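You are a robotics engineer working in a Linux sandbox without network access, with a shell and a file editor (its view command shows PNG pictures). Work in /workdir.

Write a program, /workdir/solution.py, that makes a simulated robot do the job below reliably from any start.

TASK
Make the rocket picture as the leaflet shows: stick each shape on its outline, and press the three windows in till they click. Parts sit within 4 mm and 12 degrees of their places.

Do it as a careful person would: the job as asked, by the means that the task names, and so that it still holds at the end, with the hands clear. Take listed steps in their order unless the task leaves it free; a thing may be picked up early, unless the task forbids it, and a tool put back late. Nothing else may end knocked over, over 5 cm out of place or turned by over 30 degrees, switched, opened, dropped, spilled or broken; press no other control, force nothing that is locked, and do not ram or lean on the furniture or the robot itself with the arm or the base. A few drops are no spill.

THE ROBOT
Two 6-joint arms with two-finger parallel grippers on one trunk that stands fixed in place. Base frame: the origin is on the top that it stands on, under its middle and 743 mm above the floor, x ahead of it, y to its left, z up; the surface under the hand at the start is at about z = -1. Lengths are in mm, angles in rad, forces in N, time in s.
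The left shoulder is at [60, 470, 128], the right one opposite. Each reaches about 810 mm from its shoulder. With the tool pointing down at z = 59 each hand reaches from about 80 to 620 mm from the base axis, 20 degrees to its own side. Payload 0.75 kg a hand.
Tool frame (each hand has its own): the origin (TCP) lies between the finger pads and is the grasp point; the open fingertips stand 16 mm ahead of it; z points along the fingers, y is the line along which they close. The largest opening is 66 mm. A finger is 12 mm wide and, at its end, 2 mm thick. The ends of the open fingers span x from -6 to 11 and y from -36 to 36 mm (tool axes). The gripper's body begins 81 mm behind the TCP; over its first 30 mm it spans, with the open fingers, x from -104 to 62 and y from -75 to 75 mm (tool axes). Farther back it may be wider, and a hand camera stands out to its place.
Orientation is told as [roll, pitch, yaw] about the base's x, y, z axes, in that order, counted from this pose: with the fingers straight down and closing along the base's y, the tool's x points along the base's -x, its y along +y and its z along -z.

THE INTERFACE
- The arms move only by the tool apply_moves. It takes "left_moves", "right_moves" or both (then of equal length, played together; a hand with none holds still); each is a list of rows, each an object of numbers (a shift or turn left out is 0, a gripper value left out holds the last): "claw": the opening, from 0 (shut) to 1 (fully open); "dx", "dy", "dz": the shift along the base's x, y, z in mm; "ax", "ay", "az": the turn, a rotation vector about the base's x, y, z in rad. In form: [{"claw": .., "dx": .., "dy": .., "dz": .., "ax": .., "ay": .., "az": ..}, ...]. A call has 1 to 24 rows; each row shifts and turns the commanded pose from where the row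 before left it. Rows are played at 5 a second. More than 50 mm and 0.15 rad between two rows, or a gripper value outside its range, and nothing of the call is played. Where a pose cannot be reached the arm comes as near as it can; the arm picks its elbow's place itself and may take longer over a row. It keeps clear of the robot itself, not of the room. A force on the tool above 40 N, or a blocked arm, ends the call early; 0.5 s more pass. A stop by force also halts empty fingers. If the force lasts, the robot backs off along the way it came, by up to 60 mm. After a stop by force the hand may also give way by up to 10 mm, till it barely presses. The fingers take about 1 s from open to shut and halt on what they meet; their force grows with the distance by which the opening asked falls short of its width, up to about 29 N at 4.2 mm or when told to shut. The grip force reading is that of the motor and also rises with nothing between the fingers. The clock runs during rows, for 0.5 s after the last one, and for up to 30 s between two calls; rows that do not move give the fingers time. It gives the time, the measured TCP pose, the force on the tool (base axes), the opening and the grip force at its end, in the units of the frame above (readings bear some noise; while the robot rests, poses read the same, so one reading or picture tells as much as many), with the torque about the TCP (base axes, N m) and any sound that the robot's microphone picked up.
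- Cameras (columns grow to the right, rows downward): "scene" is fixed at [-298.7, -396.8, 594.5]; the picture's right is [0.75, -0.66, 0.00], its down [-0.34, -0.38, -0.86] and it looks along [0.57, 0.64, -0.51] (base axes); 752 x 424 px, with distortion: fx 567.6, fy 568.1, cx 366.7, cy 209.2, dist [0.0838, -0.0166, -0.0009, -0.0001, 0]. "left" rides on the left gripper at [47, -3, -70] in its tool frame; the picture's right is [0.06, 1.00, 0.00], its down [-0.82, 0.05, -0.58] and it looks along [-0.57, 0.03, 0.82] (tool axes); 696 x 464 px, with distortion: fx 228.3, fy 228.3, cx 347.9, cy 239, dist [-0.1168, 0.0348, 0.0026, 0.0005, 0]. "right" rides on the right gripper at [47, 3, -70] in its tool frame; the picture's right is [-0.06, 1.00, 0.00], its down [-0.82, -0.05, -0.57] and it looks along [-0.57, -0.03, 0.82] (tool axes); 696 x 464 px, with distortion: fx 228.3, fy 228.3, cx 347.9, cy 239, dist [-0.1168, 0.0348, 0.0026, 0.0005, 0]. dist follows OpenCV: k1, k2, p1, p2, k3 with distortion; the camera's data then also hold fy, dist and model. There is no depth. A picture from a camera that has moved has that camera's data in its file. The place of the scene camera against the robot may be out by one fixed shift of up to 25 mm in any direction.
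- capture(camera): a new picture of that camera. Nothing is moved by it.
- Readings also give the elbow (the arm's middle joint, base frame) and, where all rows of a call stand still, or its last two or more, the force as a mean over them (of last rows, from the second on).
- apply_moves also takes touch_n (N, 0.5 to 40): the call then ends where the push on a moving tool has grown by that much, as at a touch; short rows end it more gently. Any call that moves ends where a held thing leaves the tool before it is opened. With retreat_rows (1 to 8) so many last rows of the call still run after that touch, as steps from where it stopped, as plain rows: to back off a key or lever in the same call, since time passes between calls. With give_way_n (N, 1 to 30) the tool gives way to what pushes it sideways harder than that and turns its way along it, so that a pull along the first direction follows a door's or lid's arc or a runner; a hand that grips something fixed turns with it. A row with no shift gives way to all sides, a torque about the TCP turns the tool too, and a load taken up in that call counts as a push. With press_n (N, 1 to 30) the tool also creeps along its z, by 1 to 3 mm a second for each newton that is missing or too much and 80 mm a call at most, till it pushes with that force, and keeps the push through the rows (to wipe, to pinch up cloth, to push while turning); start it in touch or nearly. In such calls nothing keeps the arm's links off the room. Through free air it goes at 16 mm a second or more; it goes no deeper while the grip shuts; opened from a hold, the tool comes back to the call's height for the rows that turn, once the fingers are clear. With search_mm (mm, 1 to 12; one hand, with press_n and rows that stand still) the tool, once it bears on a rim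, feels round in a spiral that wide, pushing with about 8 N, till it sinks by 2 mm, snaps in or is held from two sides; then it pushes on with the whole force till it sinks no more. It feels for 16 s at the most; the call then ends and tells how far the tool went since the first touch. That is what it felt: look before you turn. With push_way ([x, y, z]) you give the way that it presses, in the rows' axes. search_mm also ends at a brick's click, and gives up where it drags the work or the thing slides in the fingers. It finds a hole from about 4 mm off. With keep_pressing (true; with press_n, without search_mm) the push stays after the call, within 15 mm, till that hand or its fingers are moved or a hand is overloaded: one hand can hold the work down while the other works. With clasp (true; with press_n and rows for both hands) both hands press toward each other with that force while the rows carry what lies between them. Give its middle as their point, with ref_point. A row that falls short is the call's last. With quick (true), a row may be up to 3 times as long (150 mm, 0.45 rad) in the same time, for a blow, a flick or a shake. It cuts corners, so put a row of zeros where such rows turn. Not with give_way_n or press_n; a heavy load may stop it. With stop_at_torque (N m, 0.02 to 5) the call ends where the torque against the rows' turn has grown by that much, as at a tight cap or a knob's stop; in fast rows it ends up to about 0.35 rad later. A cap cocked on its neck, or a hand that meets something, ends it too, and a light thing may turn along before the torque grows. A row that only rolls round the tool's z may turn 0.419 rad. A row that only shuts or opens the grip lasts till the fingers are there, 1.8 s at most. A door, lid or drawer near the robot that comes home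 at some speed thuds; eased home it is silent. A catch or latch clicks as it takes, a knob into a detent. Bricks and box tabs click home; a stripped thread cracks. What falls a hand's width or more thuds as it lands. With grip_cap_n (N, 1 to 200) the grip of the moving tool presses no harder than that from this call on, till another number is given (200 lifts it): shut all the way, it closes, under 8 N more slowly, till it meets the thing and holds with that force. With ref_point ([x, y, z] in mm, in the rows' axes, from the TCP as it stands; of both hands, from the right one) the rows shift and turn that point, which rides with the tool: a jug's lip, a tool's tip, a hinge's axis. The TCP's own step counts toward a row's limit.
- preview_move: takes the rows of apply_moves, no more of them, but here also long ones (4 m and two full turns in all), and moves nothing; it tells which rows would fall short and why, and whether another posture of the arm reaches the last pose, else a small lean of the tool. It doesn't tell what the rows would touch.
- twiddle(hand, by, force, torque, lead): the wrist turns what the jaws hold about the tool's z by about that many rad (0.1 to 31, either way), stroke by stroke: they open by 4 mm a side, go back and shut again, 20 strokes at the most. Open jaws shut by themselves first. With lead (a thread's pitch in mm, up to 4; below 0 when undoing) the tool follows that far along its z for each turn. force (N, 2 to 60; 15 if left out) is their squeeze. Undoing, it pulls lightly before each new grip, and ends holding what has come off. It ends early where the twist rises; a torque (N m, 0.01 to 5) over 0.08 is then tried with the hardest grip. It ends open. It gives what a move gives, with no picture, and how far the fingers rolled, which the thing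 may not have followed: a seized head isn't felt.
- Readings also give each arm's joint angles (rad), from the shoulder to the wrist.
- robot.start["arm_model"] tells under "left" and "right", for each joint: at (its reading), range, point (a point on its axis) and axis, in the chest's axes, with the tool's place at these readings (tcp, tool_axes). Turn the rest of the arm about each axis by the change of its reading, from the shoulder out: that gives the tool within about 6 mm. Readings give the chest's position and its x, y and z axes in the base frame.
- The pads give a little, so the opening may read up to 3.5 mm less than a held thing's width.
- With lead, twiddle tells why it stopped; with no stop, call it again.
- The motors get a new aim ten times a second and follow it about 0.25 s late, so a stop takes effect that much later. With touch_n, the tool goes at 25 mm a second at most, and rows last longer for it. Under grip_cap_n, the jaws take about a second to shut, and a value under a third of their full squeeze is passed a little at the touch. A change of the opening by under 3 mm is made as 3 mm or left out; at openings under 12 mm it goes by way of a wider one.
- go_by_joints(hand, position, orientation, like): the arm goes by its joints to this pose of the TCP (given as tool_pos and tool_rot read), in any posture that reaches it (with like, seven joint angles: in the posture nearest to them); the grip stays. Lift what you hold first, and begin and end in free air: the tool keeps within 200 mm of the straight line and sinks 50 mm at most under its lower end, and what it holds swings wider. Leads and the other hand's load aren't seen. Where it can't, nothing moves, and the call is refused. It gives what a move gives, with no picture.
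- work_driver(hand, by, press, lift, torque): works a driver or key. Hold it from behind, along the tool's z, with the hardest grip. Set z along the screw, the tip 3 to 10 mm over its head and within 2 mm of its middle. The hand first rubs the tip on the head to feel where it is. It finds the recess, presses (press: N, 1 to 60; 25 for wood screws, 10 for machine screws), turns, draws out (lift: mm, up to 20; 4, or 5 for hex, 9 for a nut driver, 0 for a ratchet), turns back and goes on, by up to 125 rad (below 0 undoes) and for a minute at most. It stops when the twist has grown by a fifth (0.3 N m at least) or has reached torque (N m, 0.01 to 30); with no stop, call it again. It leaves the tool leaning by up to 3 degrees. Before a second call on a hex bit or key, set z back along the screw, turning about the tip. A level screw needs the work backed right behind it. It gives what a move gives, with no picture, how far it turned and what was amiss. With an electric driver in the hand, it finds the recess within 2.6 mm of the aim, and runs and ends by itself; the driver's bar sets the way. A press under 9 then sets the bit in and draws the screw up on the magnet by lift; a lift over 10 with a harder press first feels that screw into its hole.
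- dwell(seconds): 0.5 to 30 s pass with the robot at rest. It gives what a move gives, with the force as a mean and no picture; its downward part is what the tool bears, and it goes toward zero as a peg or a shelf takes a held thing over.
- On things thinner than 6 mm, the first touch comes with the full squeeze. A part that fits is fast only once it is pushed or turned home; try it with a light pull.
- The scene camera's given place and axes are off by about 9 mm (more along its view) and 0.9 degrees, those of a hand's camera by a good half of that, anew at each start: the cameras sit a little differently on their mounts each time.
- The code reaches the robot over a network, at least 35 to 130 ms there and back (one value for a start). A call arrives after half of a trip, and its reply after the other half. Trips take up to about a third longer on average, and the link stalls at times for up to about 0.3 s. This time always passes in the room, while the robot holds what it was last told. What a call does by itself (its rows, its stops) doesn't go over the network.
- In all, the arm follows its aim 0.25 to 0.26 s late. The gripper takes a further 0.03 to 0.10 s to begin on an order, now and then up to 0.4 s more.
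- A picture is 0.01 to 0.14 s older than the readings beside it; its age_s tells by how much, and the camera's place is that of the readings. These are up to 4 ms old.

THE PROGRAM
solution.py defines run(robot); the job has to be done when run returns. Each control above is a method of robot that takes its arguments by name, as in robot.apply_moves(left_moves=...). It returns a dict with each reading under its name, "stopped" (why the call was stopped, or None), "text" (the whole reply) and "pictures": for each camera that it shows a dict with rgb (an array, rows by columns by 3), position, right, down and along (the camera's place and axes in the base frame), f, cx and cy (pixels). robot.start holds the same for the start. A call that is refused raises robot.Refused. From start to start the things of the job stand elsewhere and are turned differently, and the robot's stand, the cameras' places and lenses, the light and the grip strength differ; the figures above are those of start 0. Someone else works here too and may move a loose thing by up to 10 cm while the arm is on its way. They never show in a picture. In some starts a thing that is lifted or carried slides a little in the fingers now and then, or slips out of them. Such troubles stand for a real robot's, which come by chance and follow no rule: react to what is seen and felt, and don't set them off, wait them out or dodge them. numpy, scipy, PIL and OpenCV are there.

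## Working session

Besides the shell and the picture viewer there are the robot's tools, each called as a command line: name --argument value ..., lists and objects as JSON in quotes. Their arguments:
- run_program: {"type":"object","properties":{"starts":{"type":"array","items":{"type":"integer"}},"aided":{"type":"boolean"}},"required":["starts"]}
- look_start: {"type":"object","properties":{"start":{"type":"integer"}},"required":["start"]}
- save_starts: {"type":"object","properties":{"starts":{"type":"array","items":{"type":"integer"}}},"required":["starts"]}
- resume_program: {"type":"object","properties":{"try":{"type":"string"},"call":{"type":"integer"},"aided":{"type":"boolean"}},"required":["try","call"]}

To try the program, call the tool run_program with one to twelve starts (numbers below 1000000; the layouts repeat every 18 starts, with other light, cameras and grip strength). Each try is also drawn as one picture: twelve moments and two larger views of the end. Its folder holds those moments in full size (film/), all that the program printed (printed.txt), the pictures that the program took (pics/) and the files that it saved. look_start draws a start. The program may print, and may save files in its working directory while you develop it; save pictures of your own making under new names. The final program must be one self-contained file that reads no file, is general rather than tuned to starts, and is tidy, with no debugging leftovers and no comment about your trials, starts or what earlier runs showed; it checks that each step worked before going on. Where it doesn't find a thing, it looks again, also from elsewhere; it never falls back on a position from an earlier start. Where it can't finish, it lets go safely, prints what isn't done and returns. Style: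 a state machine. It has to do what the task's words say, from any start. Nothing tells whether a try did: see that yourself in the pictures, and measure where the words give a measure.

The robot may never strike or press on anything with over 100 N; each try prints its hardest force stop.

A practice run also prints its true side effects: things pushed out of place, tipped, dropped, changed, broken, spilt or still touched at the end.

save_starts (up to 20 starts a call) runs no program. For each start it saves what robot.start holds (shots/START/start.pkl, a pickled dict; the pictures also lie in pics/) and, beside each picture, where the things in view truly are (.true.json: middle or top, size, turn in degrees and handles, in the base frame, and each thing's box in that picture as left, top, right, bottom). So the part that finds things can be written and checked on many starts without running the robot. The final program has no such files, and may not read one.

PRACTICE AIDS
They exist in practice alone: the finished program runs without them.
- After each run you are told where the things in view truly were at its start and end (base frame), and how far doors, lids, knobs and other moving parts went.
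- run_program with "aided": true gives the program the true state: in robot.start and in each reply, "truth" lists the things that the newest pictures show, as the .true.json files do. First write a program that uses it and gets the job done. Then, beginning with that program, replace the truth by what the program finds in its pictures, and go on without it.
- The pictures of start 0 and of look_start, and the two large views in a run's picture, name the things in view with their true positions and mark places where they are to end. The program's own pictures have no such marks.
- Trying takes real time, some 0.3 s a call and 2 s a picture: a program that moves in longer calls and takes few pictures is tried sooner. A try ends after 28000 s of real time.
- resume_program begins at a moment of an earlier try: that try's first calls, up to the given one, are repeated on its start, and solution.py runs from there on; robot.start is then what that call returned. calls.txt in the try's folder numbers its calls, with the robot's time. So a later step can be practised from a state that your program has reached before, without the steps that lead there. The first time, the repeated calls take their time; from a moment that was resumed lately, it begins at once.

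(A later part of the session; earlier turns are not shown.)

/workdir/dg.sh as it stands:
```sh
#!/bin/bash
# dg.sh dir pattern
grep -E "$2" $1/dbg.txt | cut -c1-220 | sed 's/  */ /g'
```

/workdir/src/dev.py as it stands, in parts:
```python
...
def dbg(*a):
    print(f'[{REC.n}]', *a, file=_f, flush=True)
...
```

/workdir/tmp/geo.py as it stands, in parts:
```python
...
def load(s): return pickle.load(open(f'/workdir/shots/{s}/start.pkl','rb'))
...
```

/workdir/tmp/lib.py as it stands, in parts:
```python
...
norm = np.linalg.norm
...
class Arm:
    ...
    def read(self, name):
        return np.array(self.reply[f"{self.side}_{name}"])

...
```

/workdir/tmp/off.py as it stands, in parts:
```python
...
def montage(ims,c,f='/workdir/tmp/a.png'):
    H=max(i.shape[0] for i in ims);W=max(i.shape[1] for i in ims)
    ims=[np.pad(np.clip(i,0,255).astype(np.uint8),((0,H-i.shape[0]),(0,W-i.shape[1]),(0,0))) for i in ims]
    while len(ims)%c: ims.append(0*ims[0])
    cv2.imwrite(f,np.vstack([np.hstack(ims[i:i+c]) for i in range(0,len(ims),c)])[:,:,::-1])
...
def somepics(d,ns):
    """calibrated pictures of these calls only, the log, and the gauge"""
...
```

View /workdir/tmp/a.png

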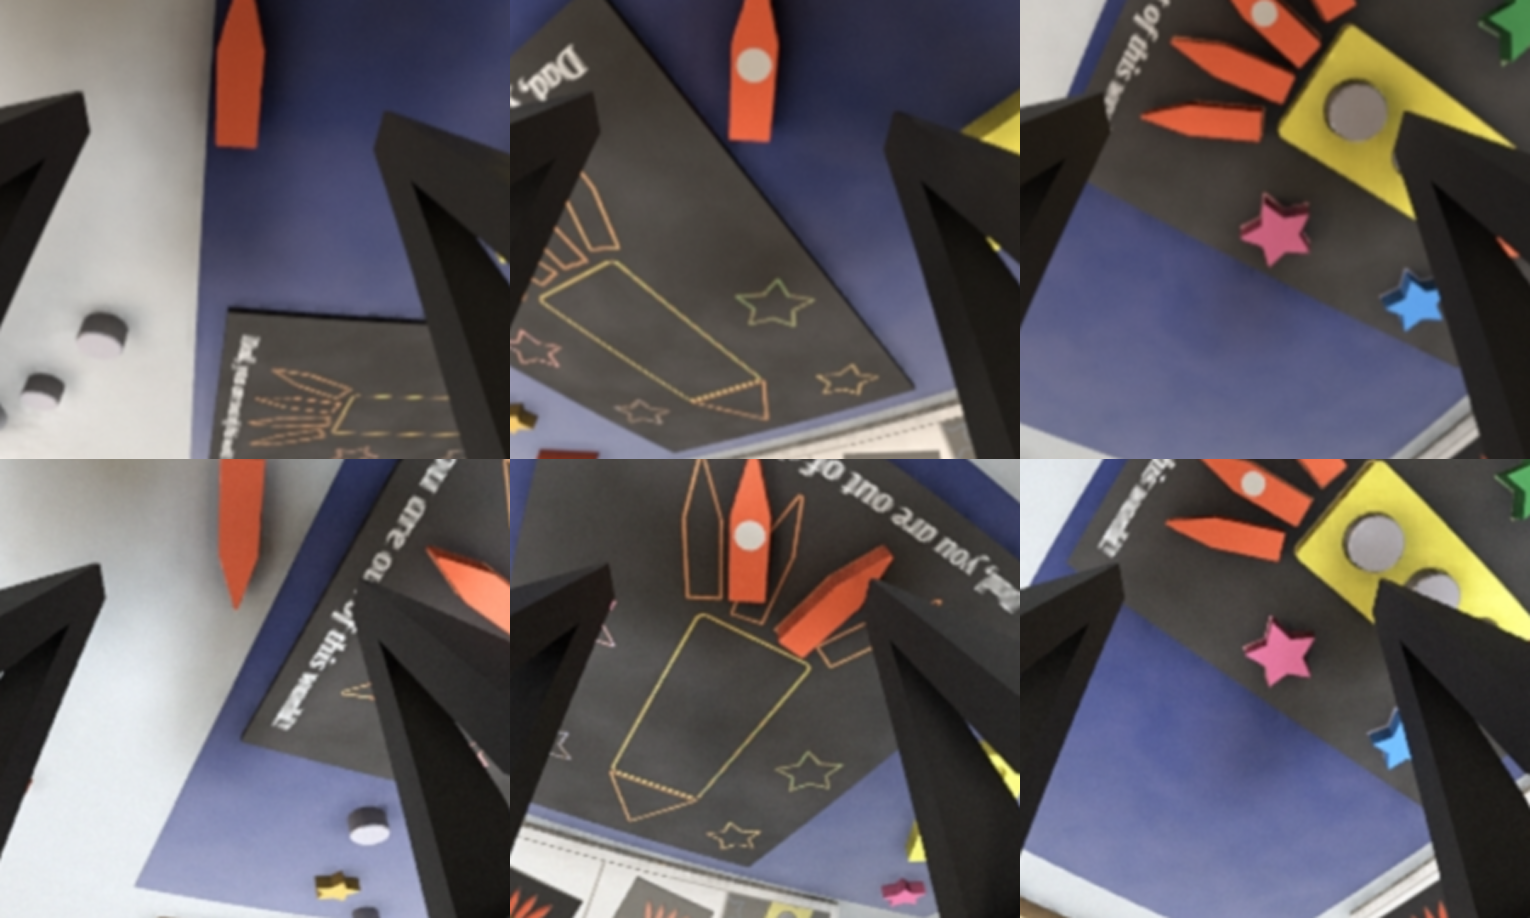

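```bash
cd /workdir && grep -c "left the tool" runs/0[23]*/dbg.txt | grep -v ':0'; ls runs | wc -l; cat > tmp/q51.py <<'E'
import glob,pickle,re,sys,numpy as np
for d in sorted(glob.glob('/workdir/runs/0[123]*')):
    try: txt=open(d+'/dbg.txt').read()
    except: continue
    if 'left the tool' not in txt and 'forced drop' not in txt: continue
    try: log=pickle.load(open(d+'/log.pkl','rb'))
    except Exception as e: print(d,'nolog');continue
    L=txt.split('\n');o=[]
    for i,l in enumerate(L):
        if '!! stopped' in l and ('left the tool' in l or 'forced drop' in l):
            n=int(re.match(r'\[(\d+)',l).group(1));kind=L[i+1].split()[-1]
            e=[x for x in log if x['n']==n][0];s='left' if 'left_moves' in e['kw'] or e['kw'].get('hand')=='left' else 'right';p=np.array(e['r'][s+'_tool_pos'])
            T=[t for x in log if n<x['n']<n+12 and x['call']=='capture' for t in x['r'].get('truth',[]) if kind[:4] in t['name']]
            t=min(T,key=lambda t:np.linalg.norm(t['centre'][:2]-p[:2])) if T else None
            o.append(f"{'N' if 'left the' in l else 'f'}:{kind}@{p[2]:.0f}"+(f" d{np.linalg.norm(t['centre'][:2]-p[:2]):.0f} t{t['tilt']}" if t else ''))
    print(d.split('/')[-1],o)
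E
timeout 500 python tmp/q51.py
```

```text
runs/023_start33/dbg.txt:2
runs/023_start35/dbg.txt:2
runs/027_start26/dbg.txt:1
runs/028_start35/dbg.txt:2
runs/029_start42/dbg.txt:2
runs/030_start45/dbg.txt:4
runs/030_start47/dbg.txt:4
83
015_start18 ['N:window@37 d3 t0']
019_start28 ['N:star@55 d37 t0']
023_start33 ['N:star@59 d168 t3']
023_start35 ['N:star@22']
027_start26 []
028_start35 ['N:body@55 d4 t0']
029_start42 ['N:nose@51 d27 t14']
030_start45 ['N:flame@24 d13 t0', 'N:nose@51 d23 t3']
030_start47 ['N:body@51 d7 t0', 'N:nose@64 d16 t0']
032_start1001 ['f:flame@76 d12 t0', 'f:flame@79 d25 t0']
032_start1007 ['f:flame@78 d22 t180', 'f:flame@77 d2 t0', 'f:flame@78 d8 t0', 'f:window@80 d9 t0', 'f:nose@77 d8 t0', 'f:star@48 d24 t0', 'f:star@80 d19 t0', 'f:star@86 d34 t0']
032_start1008 ['f:flame@61 d18 t180', 'f:flame@81 d10 t2', 'f:window@82 d5 t0', 'f:window@86 d73 t0', 'f:nose@48 d29 t0', 'f:star@78 d16 t0', 'f:star@58 d16 t0', 'f:star@113 d19 t0']
032_start46 ['f:flame@80 d4 t0', 'f:flame@82 d3 t0', 'f:flame@81 d10 t7', 'f:body@79 d6 t5']
```

```bash
cd /workdir && cat src/6_plan.py src/4_arm.py
```

```text
# ---------------------------------------------------------------------------------------------- planning

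HOVER = shift(z=38)
CRUISE_HEIGHT = 60.0
PICK_MARGIN, RELEASE_MARGIN = 4.5, 2.0
HAND_OUTLINE = np.array([[-110, -30], [-35, -77], [35, -77], [68, -28], [68, 28], [35, 77], [-35, 77], [-110, 30]])
HAND_POINTS = np.vstack([lifted(np.vstack([HAND_OUTLINE, along_polygon(HAND_OUTLINE, 30)[0]]), z) for z in (-78, -135)]
                        + [lifted(ring([50], 10), -200), [[62, -20, -58], [62, 20, -58]]])


def finger_points(opening):
    """Points on the outside of both fingers, in the tool's frame."""
    return np.array([[x, side * (opening / 2 + y), 16 - back]
                     for back in (0, 3, 7, 12, 25, 45, 70) for side in (1, -1)
                     for x in (-1.5 - 0.36 * back, 3.3, 8.1 + 0.21 * back) for y in (0.1 * back, 2.3 + 0.42 * back)])


def grips(kind):
    """The poses of the tool in a part's frame by which it can be held, each with a cost."""
    for rank, point in enumerate(kind.grip_points):
        for yaw in (np.pi / 2, -np.pi / 2)[:1 + kind.symmetry % 2]:
            for pitch in (0, 0.2, -0.2, 0.4, -0.4, 0.6, -0.6):
                grip = shift(*point) @ shift(z=3 * abs(pitch)) @ turn(z=yaw) @ turn(y=pitch) @ DOWN @ inv(FINGERTIPS)
                slanting_view = 3 * max(-pitch, 0) + 0.3 * max(-inv(grip)[0, 3], 0)
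                yield grip, 3 * (rank > 0) + (60 if kind is WINDOW else 25) * pitch ** 2 + slanting_view


def leans(kind):
    """The ways in which a part may tip as the fingers close, each with a cost. A narrow one lets the hand lean."""
    for angle in (0, 0.2, -0.2) if kind is FLAME else (0,):
        yield shift(z=abs(angle) * kind.grip_width / 2) @ turn(y=angle), 20 * abs(angle)


def shortage(margin, least, ample):
    """A cost that is nil for an ample margin, rises to 10 at the least one, and is endless below that."""
    return np.inf if margin < least else 10 * (max(ample - margin, 0) / (ample - least)) ** 2


@dataclass
class Plan:
    """Which arm holds a part how, and where it puts it down."""
    cost: float
    arm: Arm = None
    grip: np.ndarray = None
    source: np.ndarray = None
    lean: np.ndarray = None
    goal: np.ndarray = None
    final: bool = True

    def tool_at_source(self):
        return self.source @ self.lean @ self.grip

    def tool_at_goal(self):
        return self.goal @ self.grip


def cheapest(plans):
    return min(plans, key=lambda plan: plan.cost, default=Plan(np.inf))


class Planner:
    """Chooses arms, grips, views and ways that are in easy reach and clear of the scene."""

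    def __init__(self, scene, arms):
        self.scene, self.arms = scene, arms
        self.tried = []

    def note(self, plan):
        """Makes the poses of a plan dearer, so that another is chosen should it fail."""
        self.tried += [(plan.arm, plan.tool_at_source()), (plan.arm, plan.tool_at_goal())]

    def shun(self, arm, tool):
        """Makes a pose much dearer that the hand did not get to."""
        self.tried += [(arm, tool)] * 3

    def arm_clearance(self, arm, joints):
        tool, points, _ = arm.chain(joints)
        gaps = self.scene.clearance(np.vstack([np.linspace(points[2], points[3], 6), carry(tool, HAND_POINTS)]))
        return min(gaps[:6].min() - 40, gaps[6:].min())

    def posture_cost(self, arm, tool):
        joints = arm.inverse(tool)
        cost = (shortage(joints[2], 0.2, 0.7) + shortage(min(*(joints - JOINT_RANGES[0]), *(JOINT_RANGES[1] - joints)), 0.08, 0.3)
                + shortage(arm.upper * np.cos(joints[1]), -140, -40) + 0.1 * joints[5] ** 2)
        if cost == np.inf:
            return cost
        repeats = sum(other is arm and norm(step_between(pose, tool) / np.repeat([25, 0.15], 3)) < 1
                      for other, pose in self.tried)
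        return cost + 0.6 * repeats ** 4 + shortage(self.arm_clearance(arm, joints), 5, 35)

    def cost(self, arm, tool, part, margin):
        """How awkward it is to have the hand at a part, with the fingers that far off it, and above it."""
        cost = (self.posture_cost(arm, tool) + self.posture_cost(arm, HOVER @ tool)) / 2
        if cost == np.inf:
            return cost
        fingers = carry(tool, np.vstack([finger_points(part.kind.grip_width + gap) for gap in (0, 2 * margin)]))
        return (cost + shortage(self.scene.clearance(fingers).min(), -2, 12)
                + shortage(self.scene.room(fingers, part), -2, 4))

    def best_twin(self, arm, part, pose, grip, margin):
        """The cost and the pose of the best of the like poses of a part."""
        options = [(self.cost(arm, pose @ twin @ grip, part, margin), pose @ twin) for twin in part.kind.twins]
        return min(options, key=lambda option: option[0])

    def picks(self, part, pose):
        plans = []
        for arm, (grip, grip_cost), (lean, lean_cost) in product(self.arms, grips(part.kind), leans(part.kind)):
            cost, source = self.best_twin(arm, part, pose, lean @ grip, PICK_MARGIN)
            plans.append(Plan(cost + grip_cost + lean_cost, arm, grip, source, lean))
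        return sorted(plans, key=lambda plan: plan.cost)

    def transfer(self, part, picks, goal):
        """The best of the picks for bringing the part to the goal."""
        best = Plan(np.inf)
        for pick in picks:
            if pick.cost >= best.cost:
                break
            cost, twin = self.best_twin(pick.arm, part, goal, pick.grip, RELEASE_MARGIN)
            best = cheapest([best, replace(pick, cost=pick.cost + cost, goal=twin)])
        return best

    def stops(self, part, picks):
        """Plans that lay the part on a free spot."""
        middle = shift(230, 60 * picks[0].arm.sign)
        return [replace(self.transfer(part, picks, spot @ turn(z=quarter * np.pi / 2)), final=False)
                for spot in sorted(self.scene.free_spots(part), key=lambda each: apart(each, middle))[:9:3]
                for quarter in range(4 if part.kind.symmetry < 5 else 1)]

    def put_aside(self, part):
        return cheapest(self.stops(part, self.picks(part, part.pose)))

    def put_back(self, part, plan):
        """For a part that is held: back to where it lay or, once that has failed, to a free spot."""
        back = replace(plan, cost=self.posture_cost(plan.arm, plan.tool_at_source()), goal=plan.source @ plan.lean)
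        return cheapest([back] + self.stops(part, [replace(plan, cost=15)]))

    def plan(self, part, goal):
        """Straight to the goal if that goes well, else to a free spot from which the part can be taken on."""
        picks = self.picks(part, part.pose)
        plans = [self.transfer(part, picks, goal)]
        if plans[0].cost > picks[0].cost + 14:
            for first in self.stops(part, picks):
                if first.cost + 8 < cheapest(plans).cost:
                    first.cost += 8 + self.transfer(part, self.picks(part, first.goal), goal).cost
                    plans.append(first)
        return cheapest(plans)

    def beside(self, arm, tool, part):
        """A pose shifted level from this one that gives a second line of sight to the part, as steep as may be."""
        def cost(pose):
            corners = carry(inv(pose) @ part.pose, lifted(part.kind.outline * (1 + 8 / part.kind.radius), 10))
            return (self.posture_cost(arm, pose) + apart(pose @ arm.mount, part.pose) / 10
                    + 60 * np.mean(~arm.picture.shows(carry(arm.picture.tool, corners))))

        return min((shift(*way, 8) @ tool for way in ring([58], 16)), key=cost)

    def best_pose(self, options):
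        """The arm and the pose of the tool that go best together, of poses that each come with a cost."""
        return min(((self.posture_cost(arm, tool) + extra + (apart(arm.pose(), arm.home) < 20), arm, tool)
                    for tool, extra in options for arm in self.arms), key=lambda option: option[0])

    def overhead(self, place, height):
        """An arm and a pose with the camera as straight above the place as it gets."""
        mount = shift(*-self.arms[0].drawn_mount[:3, 3] * [1, 0, 1])
        return self.best_pose([(shift(*place[:3, 3]) @ turn(z=yaw) @ turn(x=roll, y=lean) @ shift(z=height)
                                @ turn(y=0.2) @ DOWN @ mount, 40 * np.hypot(roll, lean))
                               for yaw in np.arange(-3, 3.1, 0.5)
                               for roll, lean in ((0, 0), (0.25, 0), (-0.25, 0), (0, -0.25), (0, -0.5))])[1:]

    def pressing(self, place):
        """An arm and a pose with the fingertips on the place, as upright as they get."""
        return self.best_pose([(shift(*place[:3, 3]) @ turn(z=yaw) @ turn(x=roll) @ DOWN @ inv(FINGERTIPS), 30 * abs(roll))
                               for yaw in np.arange(-3, 3.1, 0.5) for roll in (0, 0.2, -0.2, 0.4, -0.4)])[1:]

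    @staticmethod
    def leg(arm, start, end, load):
        """Joint angles on the way between two poses, on which the lowest point of the load arcs upward."""
        def bottom(tool):
            return carry(tool, load)[:, 2].min()

        first, last = arm.inverse(start), arm.inverse(end)
        count = int(max(norm(end[:3, 3] - start[:3, 3]) / 28, abs(last - first).max() / 0.1)) + 1
        sweep = norm((carry(end, load) - carry(start, load))[:, :2], axis=1).max()
        way = []
        for share in np.arange(1, count + 1) / count:
            pose = arm.forward(first + (last - first) * share)
            straight = bottom(start) + (bottom(end) - bottom(start)) * share
            least = max(straight, min(straight + 0.5 * sweep * min(share, 1 - share), CRUISE_HEIGHT))
            way.append(arm.inverse(shift(z=max(least - bottom(pose), 0)) @ pose))
        return way

    def route(self, arm, goal, cargo=np.empty((0, 3))):
        """Joint angles along a free way to the goal: the direct one, or else a higher one nearer to the arm.

        cargo holds the corners of a held part, in the tool's frame.
        """
        start, options = arm.pose(), []
        load = np.vstack([finger_points(FULL_OPENING)[::5], cargo])

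        def margin(joints):
            return min(self.arm_clearance(arm, joints), self.scene.clearance(carry(arm.forward(joints), load)).min())

        needed = min(20, margin(arm.joints()) - 2, margin(arm.inverse(goal)) - 2)
        hub = arm.inverse(shift(270, 170 * arm.sign, 130) @ DOWN)
        hub[5] = (arm.joints()[5] + arm.inverse(goal)[5]) / 2
        up, over = (shift(z=max(0, 105 - pose[2, 3])) @ pose for pose in (start, goal))
        for stops in ([], [up, over], [up, arm.forward(hub), over]):
            way = [joints for a, b in zip([start] + stops, stops + [goal]) for joints in self.leg(arm, a, b, load)]
            options.append((min(map(margin, way)), way))
            if options[-1][0] >= needed:
                break
        return max(options, key=lambda option: option[0])[1]


# -------------------------------------------------------------------------------------------------- arms

DOWN = np.diag([-1.0, 1.0, -1.0, 1.0])
FULL_OPENING = 66.0
TOOL_IN_WRIST = np.array([[0.0, 0, 1], [0, 1, 0], [-1, 0, 0]])
ROW_KEYS = ("dx", "dy", "dz", "ax", "ay", "az")
ROWS_PER_CALL = 24
FINGERTIPS = shift(3.3, 0, 16)
JOINT_RANGES = np.array([[-3.05, -3.19, 0.0, -3.05, 0.2, -3.05], [3.05, -0.155, 2.91, 3.05, 2.199, 3.05]])
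JOINT_STIFFNESS = np.array([240, 240, 270, 70, 70, 30]) * 1000.0
FINE_JOINTS = [1, 3, 4, 5]


class Blocked(Exception):
    """A move ended early or fell short."""


def fingertips(tool):
    return (tool @ FINGERTIPS)[:3, 3]


class Arm:
    """One arm: its kinematics, its calibration, and moves that allow for sag and friction."""

    def __init__(self, robot, side):
        self.robot, self.side = robot, side
        self.sign = 1 if side == "left" else -1
        model = robot.start["arm_model"][side]
        points = np.array(model["point"])
        self.shoulder = points[1] + [0, 0, robot.start["chest position"][2]]
        self.upper, self.fore = norm(points[3] - points[1]), norm(points[5] - points[3])
        self.hand = norm(model["tcp"] - points[5])
        self.reply = robot.start
        self.aim = self.reading()
        self.drawn_mount = inv(self.reading()) @ camera_pose(robot.start["pictures"][side])
        self.mount = self.drawn_mount
        self.zero, self.load = np.zeros(6), np.zeros(6)
        self.sounds, self.picture = [], None
        self.gains = np.ones(3, np.float32)
        self.home = shift(330, 430 * self.sign, 170) @ DOWN

    def chain(self, joints):
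        """The tool's pose, a point on each joint's axis, and the axes."""
        frame, point, points, axes = np.eye(3), self.shoulder, [], []
        for angle, axis, length in zip(joints, (2, 1, 1, 0, 1, 0), (0, self.upper, self.fore, 0, 0, self.hand)):
            points.append(point)
            axes.append(frame[:, axis])
            frame = frame @ cv2.Rodrigues(np.eye(3)[axis] * angle)[0]
            point = point + length * frame[:, 0]
        pose = shift(*point)
        pose[:3, :3] = frame @ TOOL_IN_WRIST
        return pose, np.array(points), np.array(axes)

    def forward(self, joints):
        return self.chain(joints)[0]

    def jacobian(self, joints):
        """How the fingertips shift and turn with each joint."""
        pose, points, axes = self.chain(joints)
        return np.vstack([np.cross(axes, fingertips(pose) - points).T, axes.T])

    def inverse(self, pose):
        """Joint angles with the elbow up; for a pose out of reach the arm is stretched toward it."""
        wrist = pose[:3, 3] - self.hand * pose[:3, 2] - self.shoulder
        cosine = np.clip((wrist @ wrist - self.upper ** 2 - self.fore ** 2) / (2 * self.upper * self.fore), -1, 1)
        waist, elbow = np.arctan2(wrist[1], wrist[0]), np.arccos(cosine)
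        shoulder = (-np.arctan2(wrist[2], norm(wrist[:2]))
                    - np.arctan2(self.fore * np.sin(elbow), self.upper + self.fore * cosine))
        rest = (turn(z=waist) @ turn(y=shoulder + elbow))[:3, :3].T @ pose[:3, :3] @ TOOL_IN_WRIST.T
        return np.array([waist, shoulder, elbow, np.arctan2(rest[1, 0], -rest[2, 0]),
                         np.arccos(np.clip(rest[0, 0], -1, 1)), np.arctan2(rest[0, 1], rest[0, 2])])

    def read(self, name):
        return np.array(self.reply[f"{self.side}_{name}"])

    def reading(self):
        pose = shift(*self.read("tool_pos"))
        pose[:3, :3] = Rotation.from_euler("xyz", self.read("tool_rot")).as_matrix()
        return pose @ DOWN

    def joints(self):
        return self.inverse(self.reading()) + self.zero

    def pose(self):
        return self.forward(self.joints())

    def lag(self, joints, way):
        """How far the motors' aim has to lead joints that move this way (-1 to 1 each)."""
        reach = self.upper * np.cos(joints[1]) + self.fore * np.cos(joints[1] + joints[2]) - 200
        sag = np.array([0, -5.5 - 0.058 * reach, -8.5, 0, -1, 0])
        friction = np.array([5.3, 6.5 + 0.025 * reach, 5.5, 1.5, 2.5, 4])
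        return (sag + friction * way) / 1000

    def aim_for(self, joints, way):
        return self.forward(joints - self.zero + self.lag(joints, way))

    def play(self, aims, opening=None, **options):
        """Commands these poses, one a row, or in more rows where the step is too long for one."""
        rows = []
        for start, end in zip([self.aim] + aims, aims):
            step = step_between(start, end)
            count = int(max(norm(step[:3]) / 48, norm(step[3:]) / 0.145)) + 1
            rows += [dict(zip(ROW_KEYS, map(float, step / count))) for _ in range(count)]
        if opening is not None:
            rows[0]["claw"] = float(np.clip(opening / FULL_OPENING, 0, 1))
        for first in range(0, len(rows), ROWS_PER_CALL):
            self.reply = self.robot.apply_moves(**{f"{self.side}_moves": rows[first:first + ROWS_PER_CALL]}, **options)
            self.sounds.append(str(self.reply.get("heard", "")))
            if self.reply["stopped"] or "out of reach" in self.reply["text"]:
                self.aim = self.reading()
                raise Blocked(self.reply["stopped"] or "out of reach")
        self.aim = aims[-1]

    def follow(self, goals, speed=35.0, opening=None):
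        """Goes through the joint angles at up to that many mm a row, and eases into the last."""
        aims, start = [], self.joints()
        for goal in goals:
            change = goal - start
            rates = [self.jacobian(start + change * share) @ change for share in (0, 0.5, 1)]
            count = int(max(max(norm(rate[:3]) / speed, norm(rate[3:]) / 0.12) for rate in rates)) + 1
            shares = list(np.arange(1, count + 1) / count)
            if goal is goals[-1]:
                shares[-1:] = 1 - 0.4 / count, 1 - 0.12 / count, 1, 1
            aims += [self.aim_for(start + change * share, np.tanh(change / 0.003)) for share in shares]
            start = goal
        self.load = np.zeros(6)
        self.play(aims + [self.aim_for(start, 0)], opening)

    def descend(self, goal, tolerance, opening=None):
        """Comes straight down to a pose, and again with a corrected aim while the fingertips are farther off."""
        aim = goal
        for attempt in range(5):
            self.follow([self.inverse(shift(z=11) @ aim), self.inverse(aim)], 5, opening)
            error = fingertips(goal) - fingertips(self.pose())
            dbg("  descend", error)
            if norm(error) < tolerance + 0.5 * attempt:
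                return
            if error[2] < -4 and self.read("wrist_force")[2] > 10:
                break
            aim = shift(*np.clip(0.5 * error, -1.5, 1.5)) @ aim
        raise Blocked("the hand is held up")

    def rise(self, height):
        self.follow([self.inverse(shift(z=height * share) @ self.pose()) for share in (0.05, 0.15, 0.3, 0.6, 1)], 20)

    def line_up(self, goal, tolerance):
        """Sets the wrist so that lowering the shoulder alone brings the fingertips to the goal.

        The joints stick in small moves, so each correction is made from a little way back.
        """
        trim = np.zeros(6)
        for attempt in range(7):
            joints, change = self.joints(), np.zeros(6)
            error = np.r_[fingertips(goal) - fingertips(self.pose()), step_between(self.pose(), goal)[5]]
            change[FINE_JOINTS] = np.linalg.solve(self.jacobian(joints)[np.ix_([0, 1, 2, 5], FINE_JOINTS)], error)
            change[1] = 0
            dbg("  line", (self.jacobian(joints) @ change)[:2])
            if norm((self.jacobian(joints) @ change)[:2]) < tolerance + 0.04 * attempt:
                return
            trim += 0.4 * change * (attempt > 0)
            way = np.tanh(change / 0.001)
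            self.play([self.aim_for(joints + change + trim - 0.01 * way * back, way * lead)
                       for back, lead in ((1, -1), (1, -1), (0.6, 1), (0.3, 1), (0.1, 1), (0, 1), (0, 1), (0, 0))])

    def lower(self, distance, force):
        """Lowers the shoulder, and bears straight down on what the tool meets. Tells how far it sank."""
        joints, height = self.joints(), fingertips(self.pose())[2]
        levers = -self.jacobian(joints)[2]
        start = self.inverse(self.aim)
        end = start - self.load
        end[1] = (joints - self.zero + self.lag(joints, np.sign(force)))[1] + distance / levers[1]
        self.load = force * levers / JOINT_STIFFNESS
        self.play([self.forward(start + (end + self.load - start) * share) for share in (0.3, 0.5, 0.7, 0.85, 1, 1, 1)])
        dbg("  lower", round(distance, 1), force, self.read("mean force"), fingertips(self.pose()) - fingertips(self.forward(joints)))
        return height - fingertips(self.pose())[2]

    def touch_down(self, goal):
        """Lowers the tool until it rests lightly on something at about the goal's height."""
        self.lower(fingertips(self.pose())[2] - fingertips(goal)[2], 2)
        for _ in range(4):
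            if self.lower(0, 4) < 0.8:
                break

    def bearing(self):
        """The force with which the tool presses down, after a move that ended at rest."""
        return self.read("mean force")[2]

    def set_fingers(self, opening, **options):
        self.play([self.aim] * 6, opening, **options)

    def holds(self, kind):
        return abs(self.read("opening") - kind.grip_width + 1) < 5 and self.read("finger_force") > 4

    def anchor(self):
        """Commands the pose that is read, so that the commanded pose is known. Needs free air."""
        pose = self.reading()
        try:
            self.reply = self.robot.go_by_joints(hand=self.side, position=self.read("tool_pos").tolist(),
                                                 orientation=self.read("tool_rot").tolist())
        except self.robot.Refused:
            dbg("  anchor refused")
            return
        self.aim = pose
```

```bash
cd /workdir && ./dg.sh runs/032_start46 . | awk '/CARRY body/{f=1} f' | grep -v travel | head -40 | cut -c1-120; echo; ./dg.sh runs/032_start1001 . | grep -v travel | tail -75 | head -50| cut -c1-120
```

```text
[183] CARRY body
[186] !! stopped forced drop
[186] RECOVER body
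[188] FIND_BOARD body
[190] board [ 0.63 -0.2 0.46 -0.05 0.04 0.06] 390 0.98
[190] LOOK_ROUND body
[192] seen blue star [0.89 0.28 2.35 0.04 0.05 0.18] 0.63
[192] seen pink star [-1.02 -0.68 -0.65 0.18 -0.24 -0.29] 0.89
[192] seen window [ 1.22 1.92 -1.61 -0.03 -0.18 -0. ] 0.95
[192] seen body [ -3.21 -0.23 1.59 -0.32 0.11 177.81] 0.97
[192] CHOOSE body
[193] plans [(0.2, False)]
[193] INSPECT body
[195] seen blue star [-0.15 0.63 -0.6 0.06 0. -0.08] 0.63
[195] seen body [-3.18 0.03 0.1 -0.76 0. 0.34] 0.58
[197] seen body [ 0.36 0.14 -0.72 -0.41 0.06 -0.48] 0.44
[197] seen blue star [-0.42 -0.41 0.17 0.03 0.01 0.05] 0.67
[197] crossing [ 0.31 0.15 -1.6 ] 0.02 -2.0
[197] PICK body
[198] descend [-2.55 0.76 -0.35]
[199] descend [-0.66 0.85 0.34]
[200] grip 21.1 19.4 0.0
[201] CARRY body
[204] held [ 0.59 0.62 0.01 0.09 0.04 -1.68] 49 1.0 21.1
[204] LAY_DOWN body
[205] descend [-0.55 -0.62 -0.09]
[206] lower 4.1 2 [ 0.4 -1.28 1.03] [-0.06 -0.1 -4.01]
[207] lower 0 4 [-0.65 3.69 4.04] [ 0.06 1.09 -0.07]
[208] lower 0 0 [-0.53 0.8 -0.36] [-0.64 -0.29 0.91]
[210] CHOOSE body
[211] plans []
[211] SEARCH body
[242] CHOOSE body
[243] plans []
[243] SEARCH body
[275] CHOOSE body
[276] plans []
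[276] SEARCH body
[308] CHOOSE body
[309] plans []

[344] seen blue star [ 2.38 9.11 -0.71 0.05 0. -1.29] 0.63
[344] CHOOSE flame
[345] plans [(0.9, True)]
[345] INSPECT flame
[348] seen window [ 0.04 -0.87 1.71 0.12 0.16 0. ] 0.73
[348] seen window [ 0.39 -1.78 1.61 0.06 -0.11 -0. ] 0.65
[348] seen blue star [-0.35 -5.85 1.33 0.02 0.05 1.56] 0.68
[348] FIND_BOARD flame
[350] board [ 0.4 -0.14 -0.37 0.01 0.01 -0.01] 441 0.96
[350] LOOK_ROUND flame
[352] seen window [-0.27 0.89 -0.64 0.03 -0.04 0. ] 0.79
[352] seen window [-1.41 2.12 2.08 -0.15 -0.29 0. ] 0.74
[354] seen window [ 0.61 -0.08 0.43 0.06 0.09 -0. ] 0.8
[354] seen blue star [ 0.29 1.78 -0.08 0.05 0. 0.04] 0.55
[354] seen window [-0.24 2.45 -0.29 -0.09 0. -0. ] 0.68
[354] SEARCH flame
[385] CHOOSE flame
[386] plans [(0.9, True)]
[386] INSPECT flame
[389] seen flame [-0.89 1.47 -0.23 1.8 13.84 -9.93] 0.59
[389] seen window [ 0.82 1.65 0.5 -0.18 -0.06 0. ] 0.55
[391] seen window [-0.11 -0.25 -0.77 0.07 0.07 -0. ] 0.73
[391] seen window [0.73 1.54 0.24 0.01 0.16 0. ] 0.76
[391] FIND_BOARD flame
[396] board [ 0.08 0.01 0.61 0.04 -0.04 0. ] 446 0.97
[396] LOOK_ROUND flame
[398] seen window [-0.52 1.27 -0.77 -0.12 -0.18 -0.53] 0.75
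[398] seen window [ 0.19 1.67 -0.4 0.09 -0.1 -0. ] 0.89
[398] seen blue star [ 3.64 2.12 0.92 -0.06 -0.02 -0.36] 0.46
[398] seen flame [14. 76.86 0.55 -0.03 0.2 44.04] 0.65
[398] CHOOSE flame
[399] plans [(2.3, True)]
[399] INSPECT flame
[401] FIND_BOARD flame
[404] board [-0.24 0.15 -0.35 0.02 -0.03 0.04] 402 0.95
[404] LOOK_ROUND flame
[406] seen window [ 2.63 1.17 6.26 -0.07 -0.02 0. ] 0.76
[406] seen window [ 2.61 -2.79 5.62 0.16 0.18 0. ] 0.69
[409] seen window [-1.38 -0.65 -0.33 0.01 0.08 0. ] 0.78
[409] seen window [-1.78 1.09 0.44 0.08 0.09 -0. ] 0.84
[409] seen window [-2.15 3.01 5.5 0.12 0.02 -0. ] 0.76
[409] SEARCH flame
[440] CHOOSE flame
[441] plans [(1.3, True)]
[441] INSPECT flame
[445] seen window [ 1.07 0.91 1.32 0.07 0.02 -0. ] 0.66
[445] seen window [ 1.4 0.71 0.48 -0.12 0.01 0. ] 0.69
[445] seen blue star [ 1.44 -1.9 0.81 -0.06 -0.05 -0.58] 0.72
[445] seen flame [ 3.13 -0.28 -0.24 -1.93 -12.45 -14.31] 0.64
[447] seen window [-1.25 1.26 -3.21 1.56 -0.32 -0.02] 0.9
```

```bash
cd /workdir && ./dg.sh runs/032_start1001 'forced|seen flame' | head -30 | cut -c1-100; cat > tmp/q50.py <<'E'
from off import *
ims=[]
for d,ns,k in (('032_start46',(190,192,197),'ro'),('032_start1001',(389,391,398),'fl')):
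    P,log,G=somepics('/workdir/runs/'+d,ns)
    for n in ns:
        im=P[n].raw;ims.append(cv2.resize(im[80:380,180:520],None,fx=1.5,fy=1.5,interpolation=cv2.INTER_CUBIC))
        print(n,[t for l in log if l['n']==n for t in l['r']['truth'] if t['name'].startswith(k) and t['tilt']>2][:2])
montage(ims,3)
E
cd tmp && timeout 200 python q50.py
```

```text
[35] seen flame [ 1.06 -0.7 -0.8 0.03 -0.22 0.19] 0.79
[37] seen flame [ 0.19 -0.17 0.24 0. -0.27 -0.49] 0.92
[43] !! stopped forced drop
[50] seen flame [0.88 0.57 0.95 0.06 0. 0.42] 0.99
[50] seen flame [ 1.34 6.14 5. 0.2 0.11 -0.22] 0.67
[55] seen flame [ 1.53 0.23 -1.56 0.01 0.12 0.12] 0.98
[55] seen flame [ 1.4 -2.7 -0.64 0.13 0.71 0.96] 0.61
[57] seen flame [ 0.65 0.73 -0.42 0.05 0.14 -0.39] 0.97
[57] seen flame [-0.88 -2.85 -3.11 -5.75 -1.39 -1.61] 0.84
[62] seen flame [-1.3 -0.44 0.45 0.18 -0.01 0.31] 0.98
[64] seen flame [-0.5 -0.14 0.51 0.04 -0.25 -0.4 ] 0.98
[84] seen flame [-1.43 3.15 -2.82 -0.04 0.61 1.11] 0.88
[86] seen flame [ 1.35 -1.27 -1.62 -0.13 -0.08 -0.23] 0.92
[89] seen flame [ 0.23 0.48 -2.09 -0.04 0.4 0.14] 0.95
[89] seen flame [ 0.79 -1.27 1.85 -0.28 -0.09 -0.14] 0.89
[91] seen flame [ 1.44 0.06 -1.09 -0.09 -0.13 -0.09] 0.9
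[91] seen flame [ 0.07 1.7 -1.81 -0.11 0.25 -0.07] 0.9
[119] seen flame [-0.53 -1.19 -0.53 0.04 -0.77 0.17] 0.83
[121] seen flame [-2.02 2.12 0.83 0.18 -0.18 -0.53] 0.94
[128] !! stopped forced drop
[136] seen flame [56.86 33.95 0.54 -0.03 0.17 24.73] 0.68
[139] seen flame [ 0.12 -0.59 -0.93 -0.04 0.38 -1.5 ] 0.88
[141] seen flame [-0.15 0.2 1.21 0.03 0.16 0.14] 0.96
[203] seen flame [-0.46 -1.73 -0.38 0.98 14.39 -5.4 ] 0.58
[212] seen flame [13.65 76.77 0.69 -0.03 0.27 44.17] 0.66
[269] seen flame [-1.79 -3.66 -0.05 -0.02 0.09 14.77] 0.51
[277] seen flame [12.43 80.08 0.62 -0.02 0.22 45.86] 0.65
[332] seen flame [-0.82 0. -1.5 -1.94 10.24 14.47] 0.56
[344] seen flame [ 0.38 -1.66 -0.1 -0.01 0.1 0.66] 0.51
[389] seen flame [-0.89 1.47 -0.23 1.8 13.84 -9.93] 0.59
190 [{'name': 'rocket body', 'centre': [273.0, 218.0, -1.0], 'size': [54.0, 120.0, 10.0], 'yaw': -97.0, 'tilt': 5, 'foot_top_z': [-8.0, 7.0]}]
192 [{'name': 'rocket body', 'centre': [273.0, 218.0, -1.0], 'size': [54.0, 120.0, 10.0], 'yaw': -97.0, 'tilt': 5, 'foot_top_z': [-8.0, 7.0]}]
197 [{'name': 'rocket body', 'centre': [273.0, 218.0, -1.0], 'size': [54.0, 120.0, 10.0], 'yaw': -97.0, 'tilt': 5, 'foot_top_z': [-8.0, 7.0]}]
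389 [{'name': 'flame shape', 'centre': [175.0, 37.0, 2.0], 'size': [13.0, 52.0, 10.0], 'yaw': 163.0, 'tilt': 88, 'foot_top_z': [-11.0, 15.0]}]
391 [{'name': 'flame shape', 'centre': [175.0, 37.0, 2.0], 'size': [13.0, 52.0, 10.0], 'yaw': 163.0, 'tilt': 88, 'foot_top_z': [-11.0, 15.0]}]
398 [{'name': 'flame shape', 'centre': [175.0, 37.0, 2.0], 'size': [13.0, 52.0, 10.0], 'yaw': 163.0, 'tilt': 88, 'foot_top_z': [-11.0, 15.0]}]
```

View /workdir/tmp/a.png

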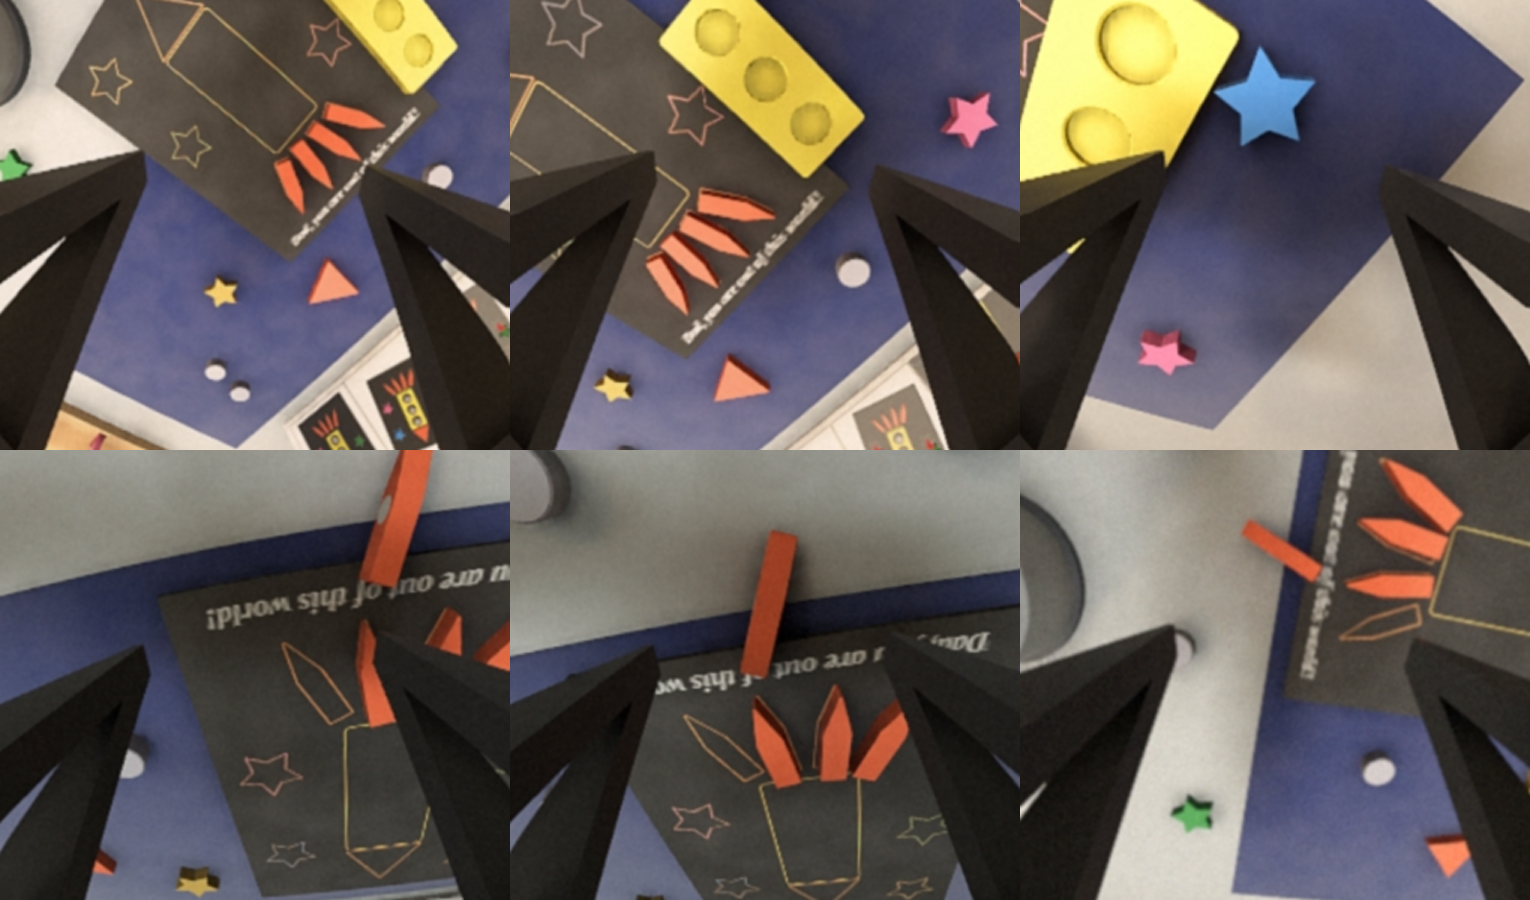

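```bash
cd /workdir && rm -rf src_v21 && cp -r src src_v21 && cat src/1_geometry.py | sed -n 1,123p; cat tmp/sub.py; cat build.sh; grep -h real runs/030*/dbg.txt
```

```text
"""Builds the rocket picture: flames, body, windows, nose and stars, in the leaflet's order.

Lengths are in mm, angles in rad and forces in N. Poses are 4 x 4 matrices. The frame of a part has its
origin on the part's underside; the board's frame has its origin in the middle of the printed face.
"""
from contextlib import suppress
from copy import copy
from dataclasses import dataclass, replace
from enum import Enum, auto
from itertools import product

import cv2
import numpy as np
from scipy.optimize import least_squares
from scipy.spatial.transform import Rotation

inv = np.linalg.inv
norm = np.linalg.norm


# ---------------------------------------------------------------------------------------------- geometry

def shift(x=0.0, y=0.0, z=0.0):
    pose = np.eye(4)
    pose[:3, 3] = x, y, z
    return pose


def turn(x=0.0, y=0.0, z=0.0):
    """The pose that turns by this rotation vector."""
    pose = np.eye(4)
    pose[:3, :3] = cv2.Rodrigues(np.array([x, y, z], float))[0]
    return pose


def pose_of(vector):
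    return shift(*vector[:3]) @ turn(*vector[3:])


def vector_of(pose):
    return np.r_[pose[:3, 3], Rotation.from_matrix(pose[:3, :3]).as_rotvec()]


def step_between(start, end):
    """Shift and rotation vector, in base axes, that lead from one pose to another."""
    return np.r_[end[:3, 3] - start[:3, 3], Rotation.from_matrix(end[:3, :3] @ start[:3, :3].T).as_rotvec()]


def stepped(pose, step):
    moved = turn(*step[3:]) @ pose
    moved[:3, 3] = pose[:3, 3] + step[:3]
    return moved


def carry(pose, points):
    return points @ pose[:3, :3].T + pose[:3, 3]


def heading(pose):
    return np.arctan2(pose[1, 0] - pose[0, 1], pose[0, 0] + pose[1, 1])


def levelled(pose):
    return shift(*pose[:3, 3]) @ turn(z=heading(pose))


def slant(pose):
    return np.arccos(np.clip(pose[2, 2], -1, 1))


def wrapped(angle, period=2 * np.pi):
    return (angle + period / 2) % period - period / 2


def lifted(points, z=0.0):
    return np.column_stack([points, np.full(len(points), float(z))])


def apart(first, second):
    """Level distance between two poses."""
    return norm(first[:2, 3] - second[:2, 3])


def crossing(rays):
    """The point nearest to the rays, each given by two points, and by how much it misses them."""
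    across = [np.eye(3) - np.outer(end - start, end - start) / norm(end - start) ** 2 for start, end in rays]
    point = np.linalg.solve(sum(across), sum(matrix @ start for matrix, (start, _) in zip(across, rays)))
    return point, norm(across[0] @ (point - rays[0][0]))


def polygon_distance(polygon, points):
    """Distance of each point from the polygon, below zero inside it."""
    edge = np.roll(polygon, -1, 0) - polygon
    rel = points[:, None, :2] - polygon
    along = np.clip((rel * edge).sum(2) / (edge * edge).sum(1), 0, 1)
    distance = norm(rel - along[..., None] * edge, axis=2).min(1)
    spans = (rel[..., 1] < 0) != (rel[..., 1] < edge[:, 1])
    beside = (edge[:, 0] * rel[..., 1] - edge[:, 1] * rel[..., 0]) * edge[:, 1] > 0
    return np.where((spans & beside).sum(1) % 2, -distance, distance)


def along_polygon(polygon, spacing, margin=0.0):
    """Points along the polygon's sides, that far from its corners, and the sides' directions there."""
    points, directions = [], []
    for start, end in zip(polygon, np.roll(polygon, -1, 0)):
        length = norm(end - start)
        used = max(length - 2 * margin, 0)
        count = max(1, round(used / spacing))
        for k in range(count):
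            points.append((start + end) / 2 + (end - start) / length * used * ((k + 0.5) / count - 0.5))
            directions.append((end - start) / length)
    return np.array(points), np.array(directions)


def ring(radii, count, skew=0.0):
    angles = np.pi / 2 + skew + 2 * np.pi * np.arange(count) / count
    return np.resize(radii, count)[:, None] * np.column_stack([np.cos(angles), np.sin(angles)])


def rectangle(width, length):
    return np.array([[-1, -1], [1, -1], [1, 1], [-1, 1]]) * [width / 2, length / 2]


def sub(p,*pairs):
    p='/workdir/src/'+p;s=open(p).read()
    for a,b in pairs:
        if isinstance(a,tuple):
            i=s.index(a[0]);j=s.index(a[1],i);s=s[:i]+b+s[j:]
        else:
            assert s.count(a)==1,(p,a,s.count(a));s=s.replace(a,b)
    open(p,'w').write(s)
#!/bin/bash
cd /workdir
if [ "$1" = final ]; then cat src/[1-9]*.py > solution.py; else cat src/[1-9]*.py "$@" src/dev.py > solution.py; fi
cat src/[1-9]*.py > tmp/lib.py
python3 -m py_compile solution.py
[431] real 786 cpu 59
[519] real 974 cpu 73
[483] real 879 cpu 77
[485] real 908 cpu 76
[510] real 938 cpu 62
```

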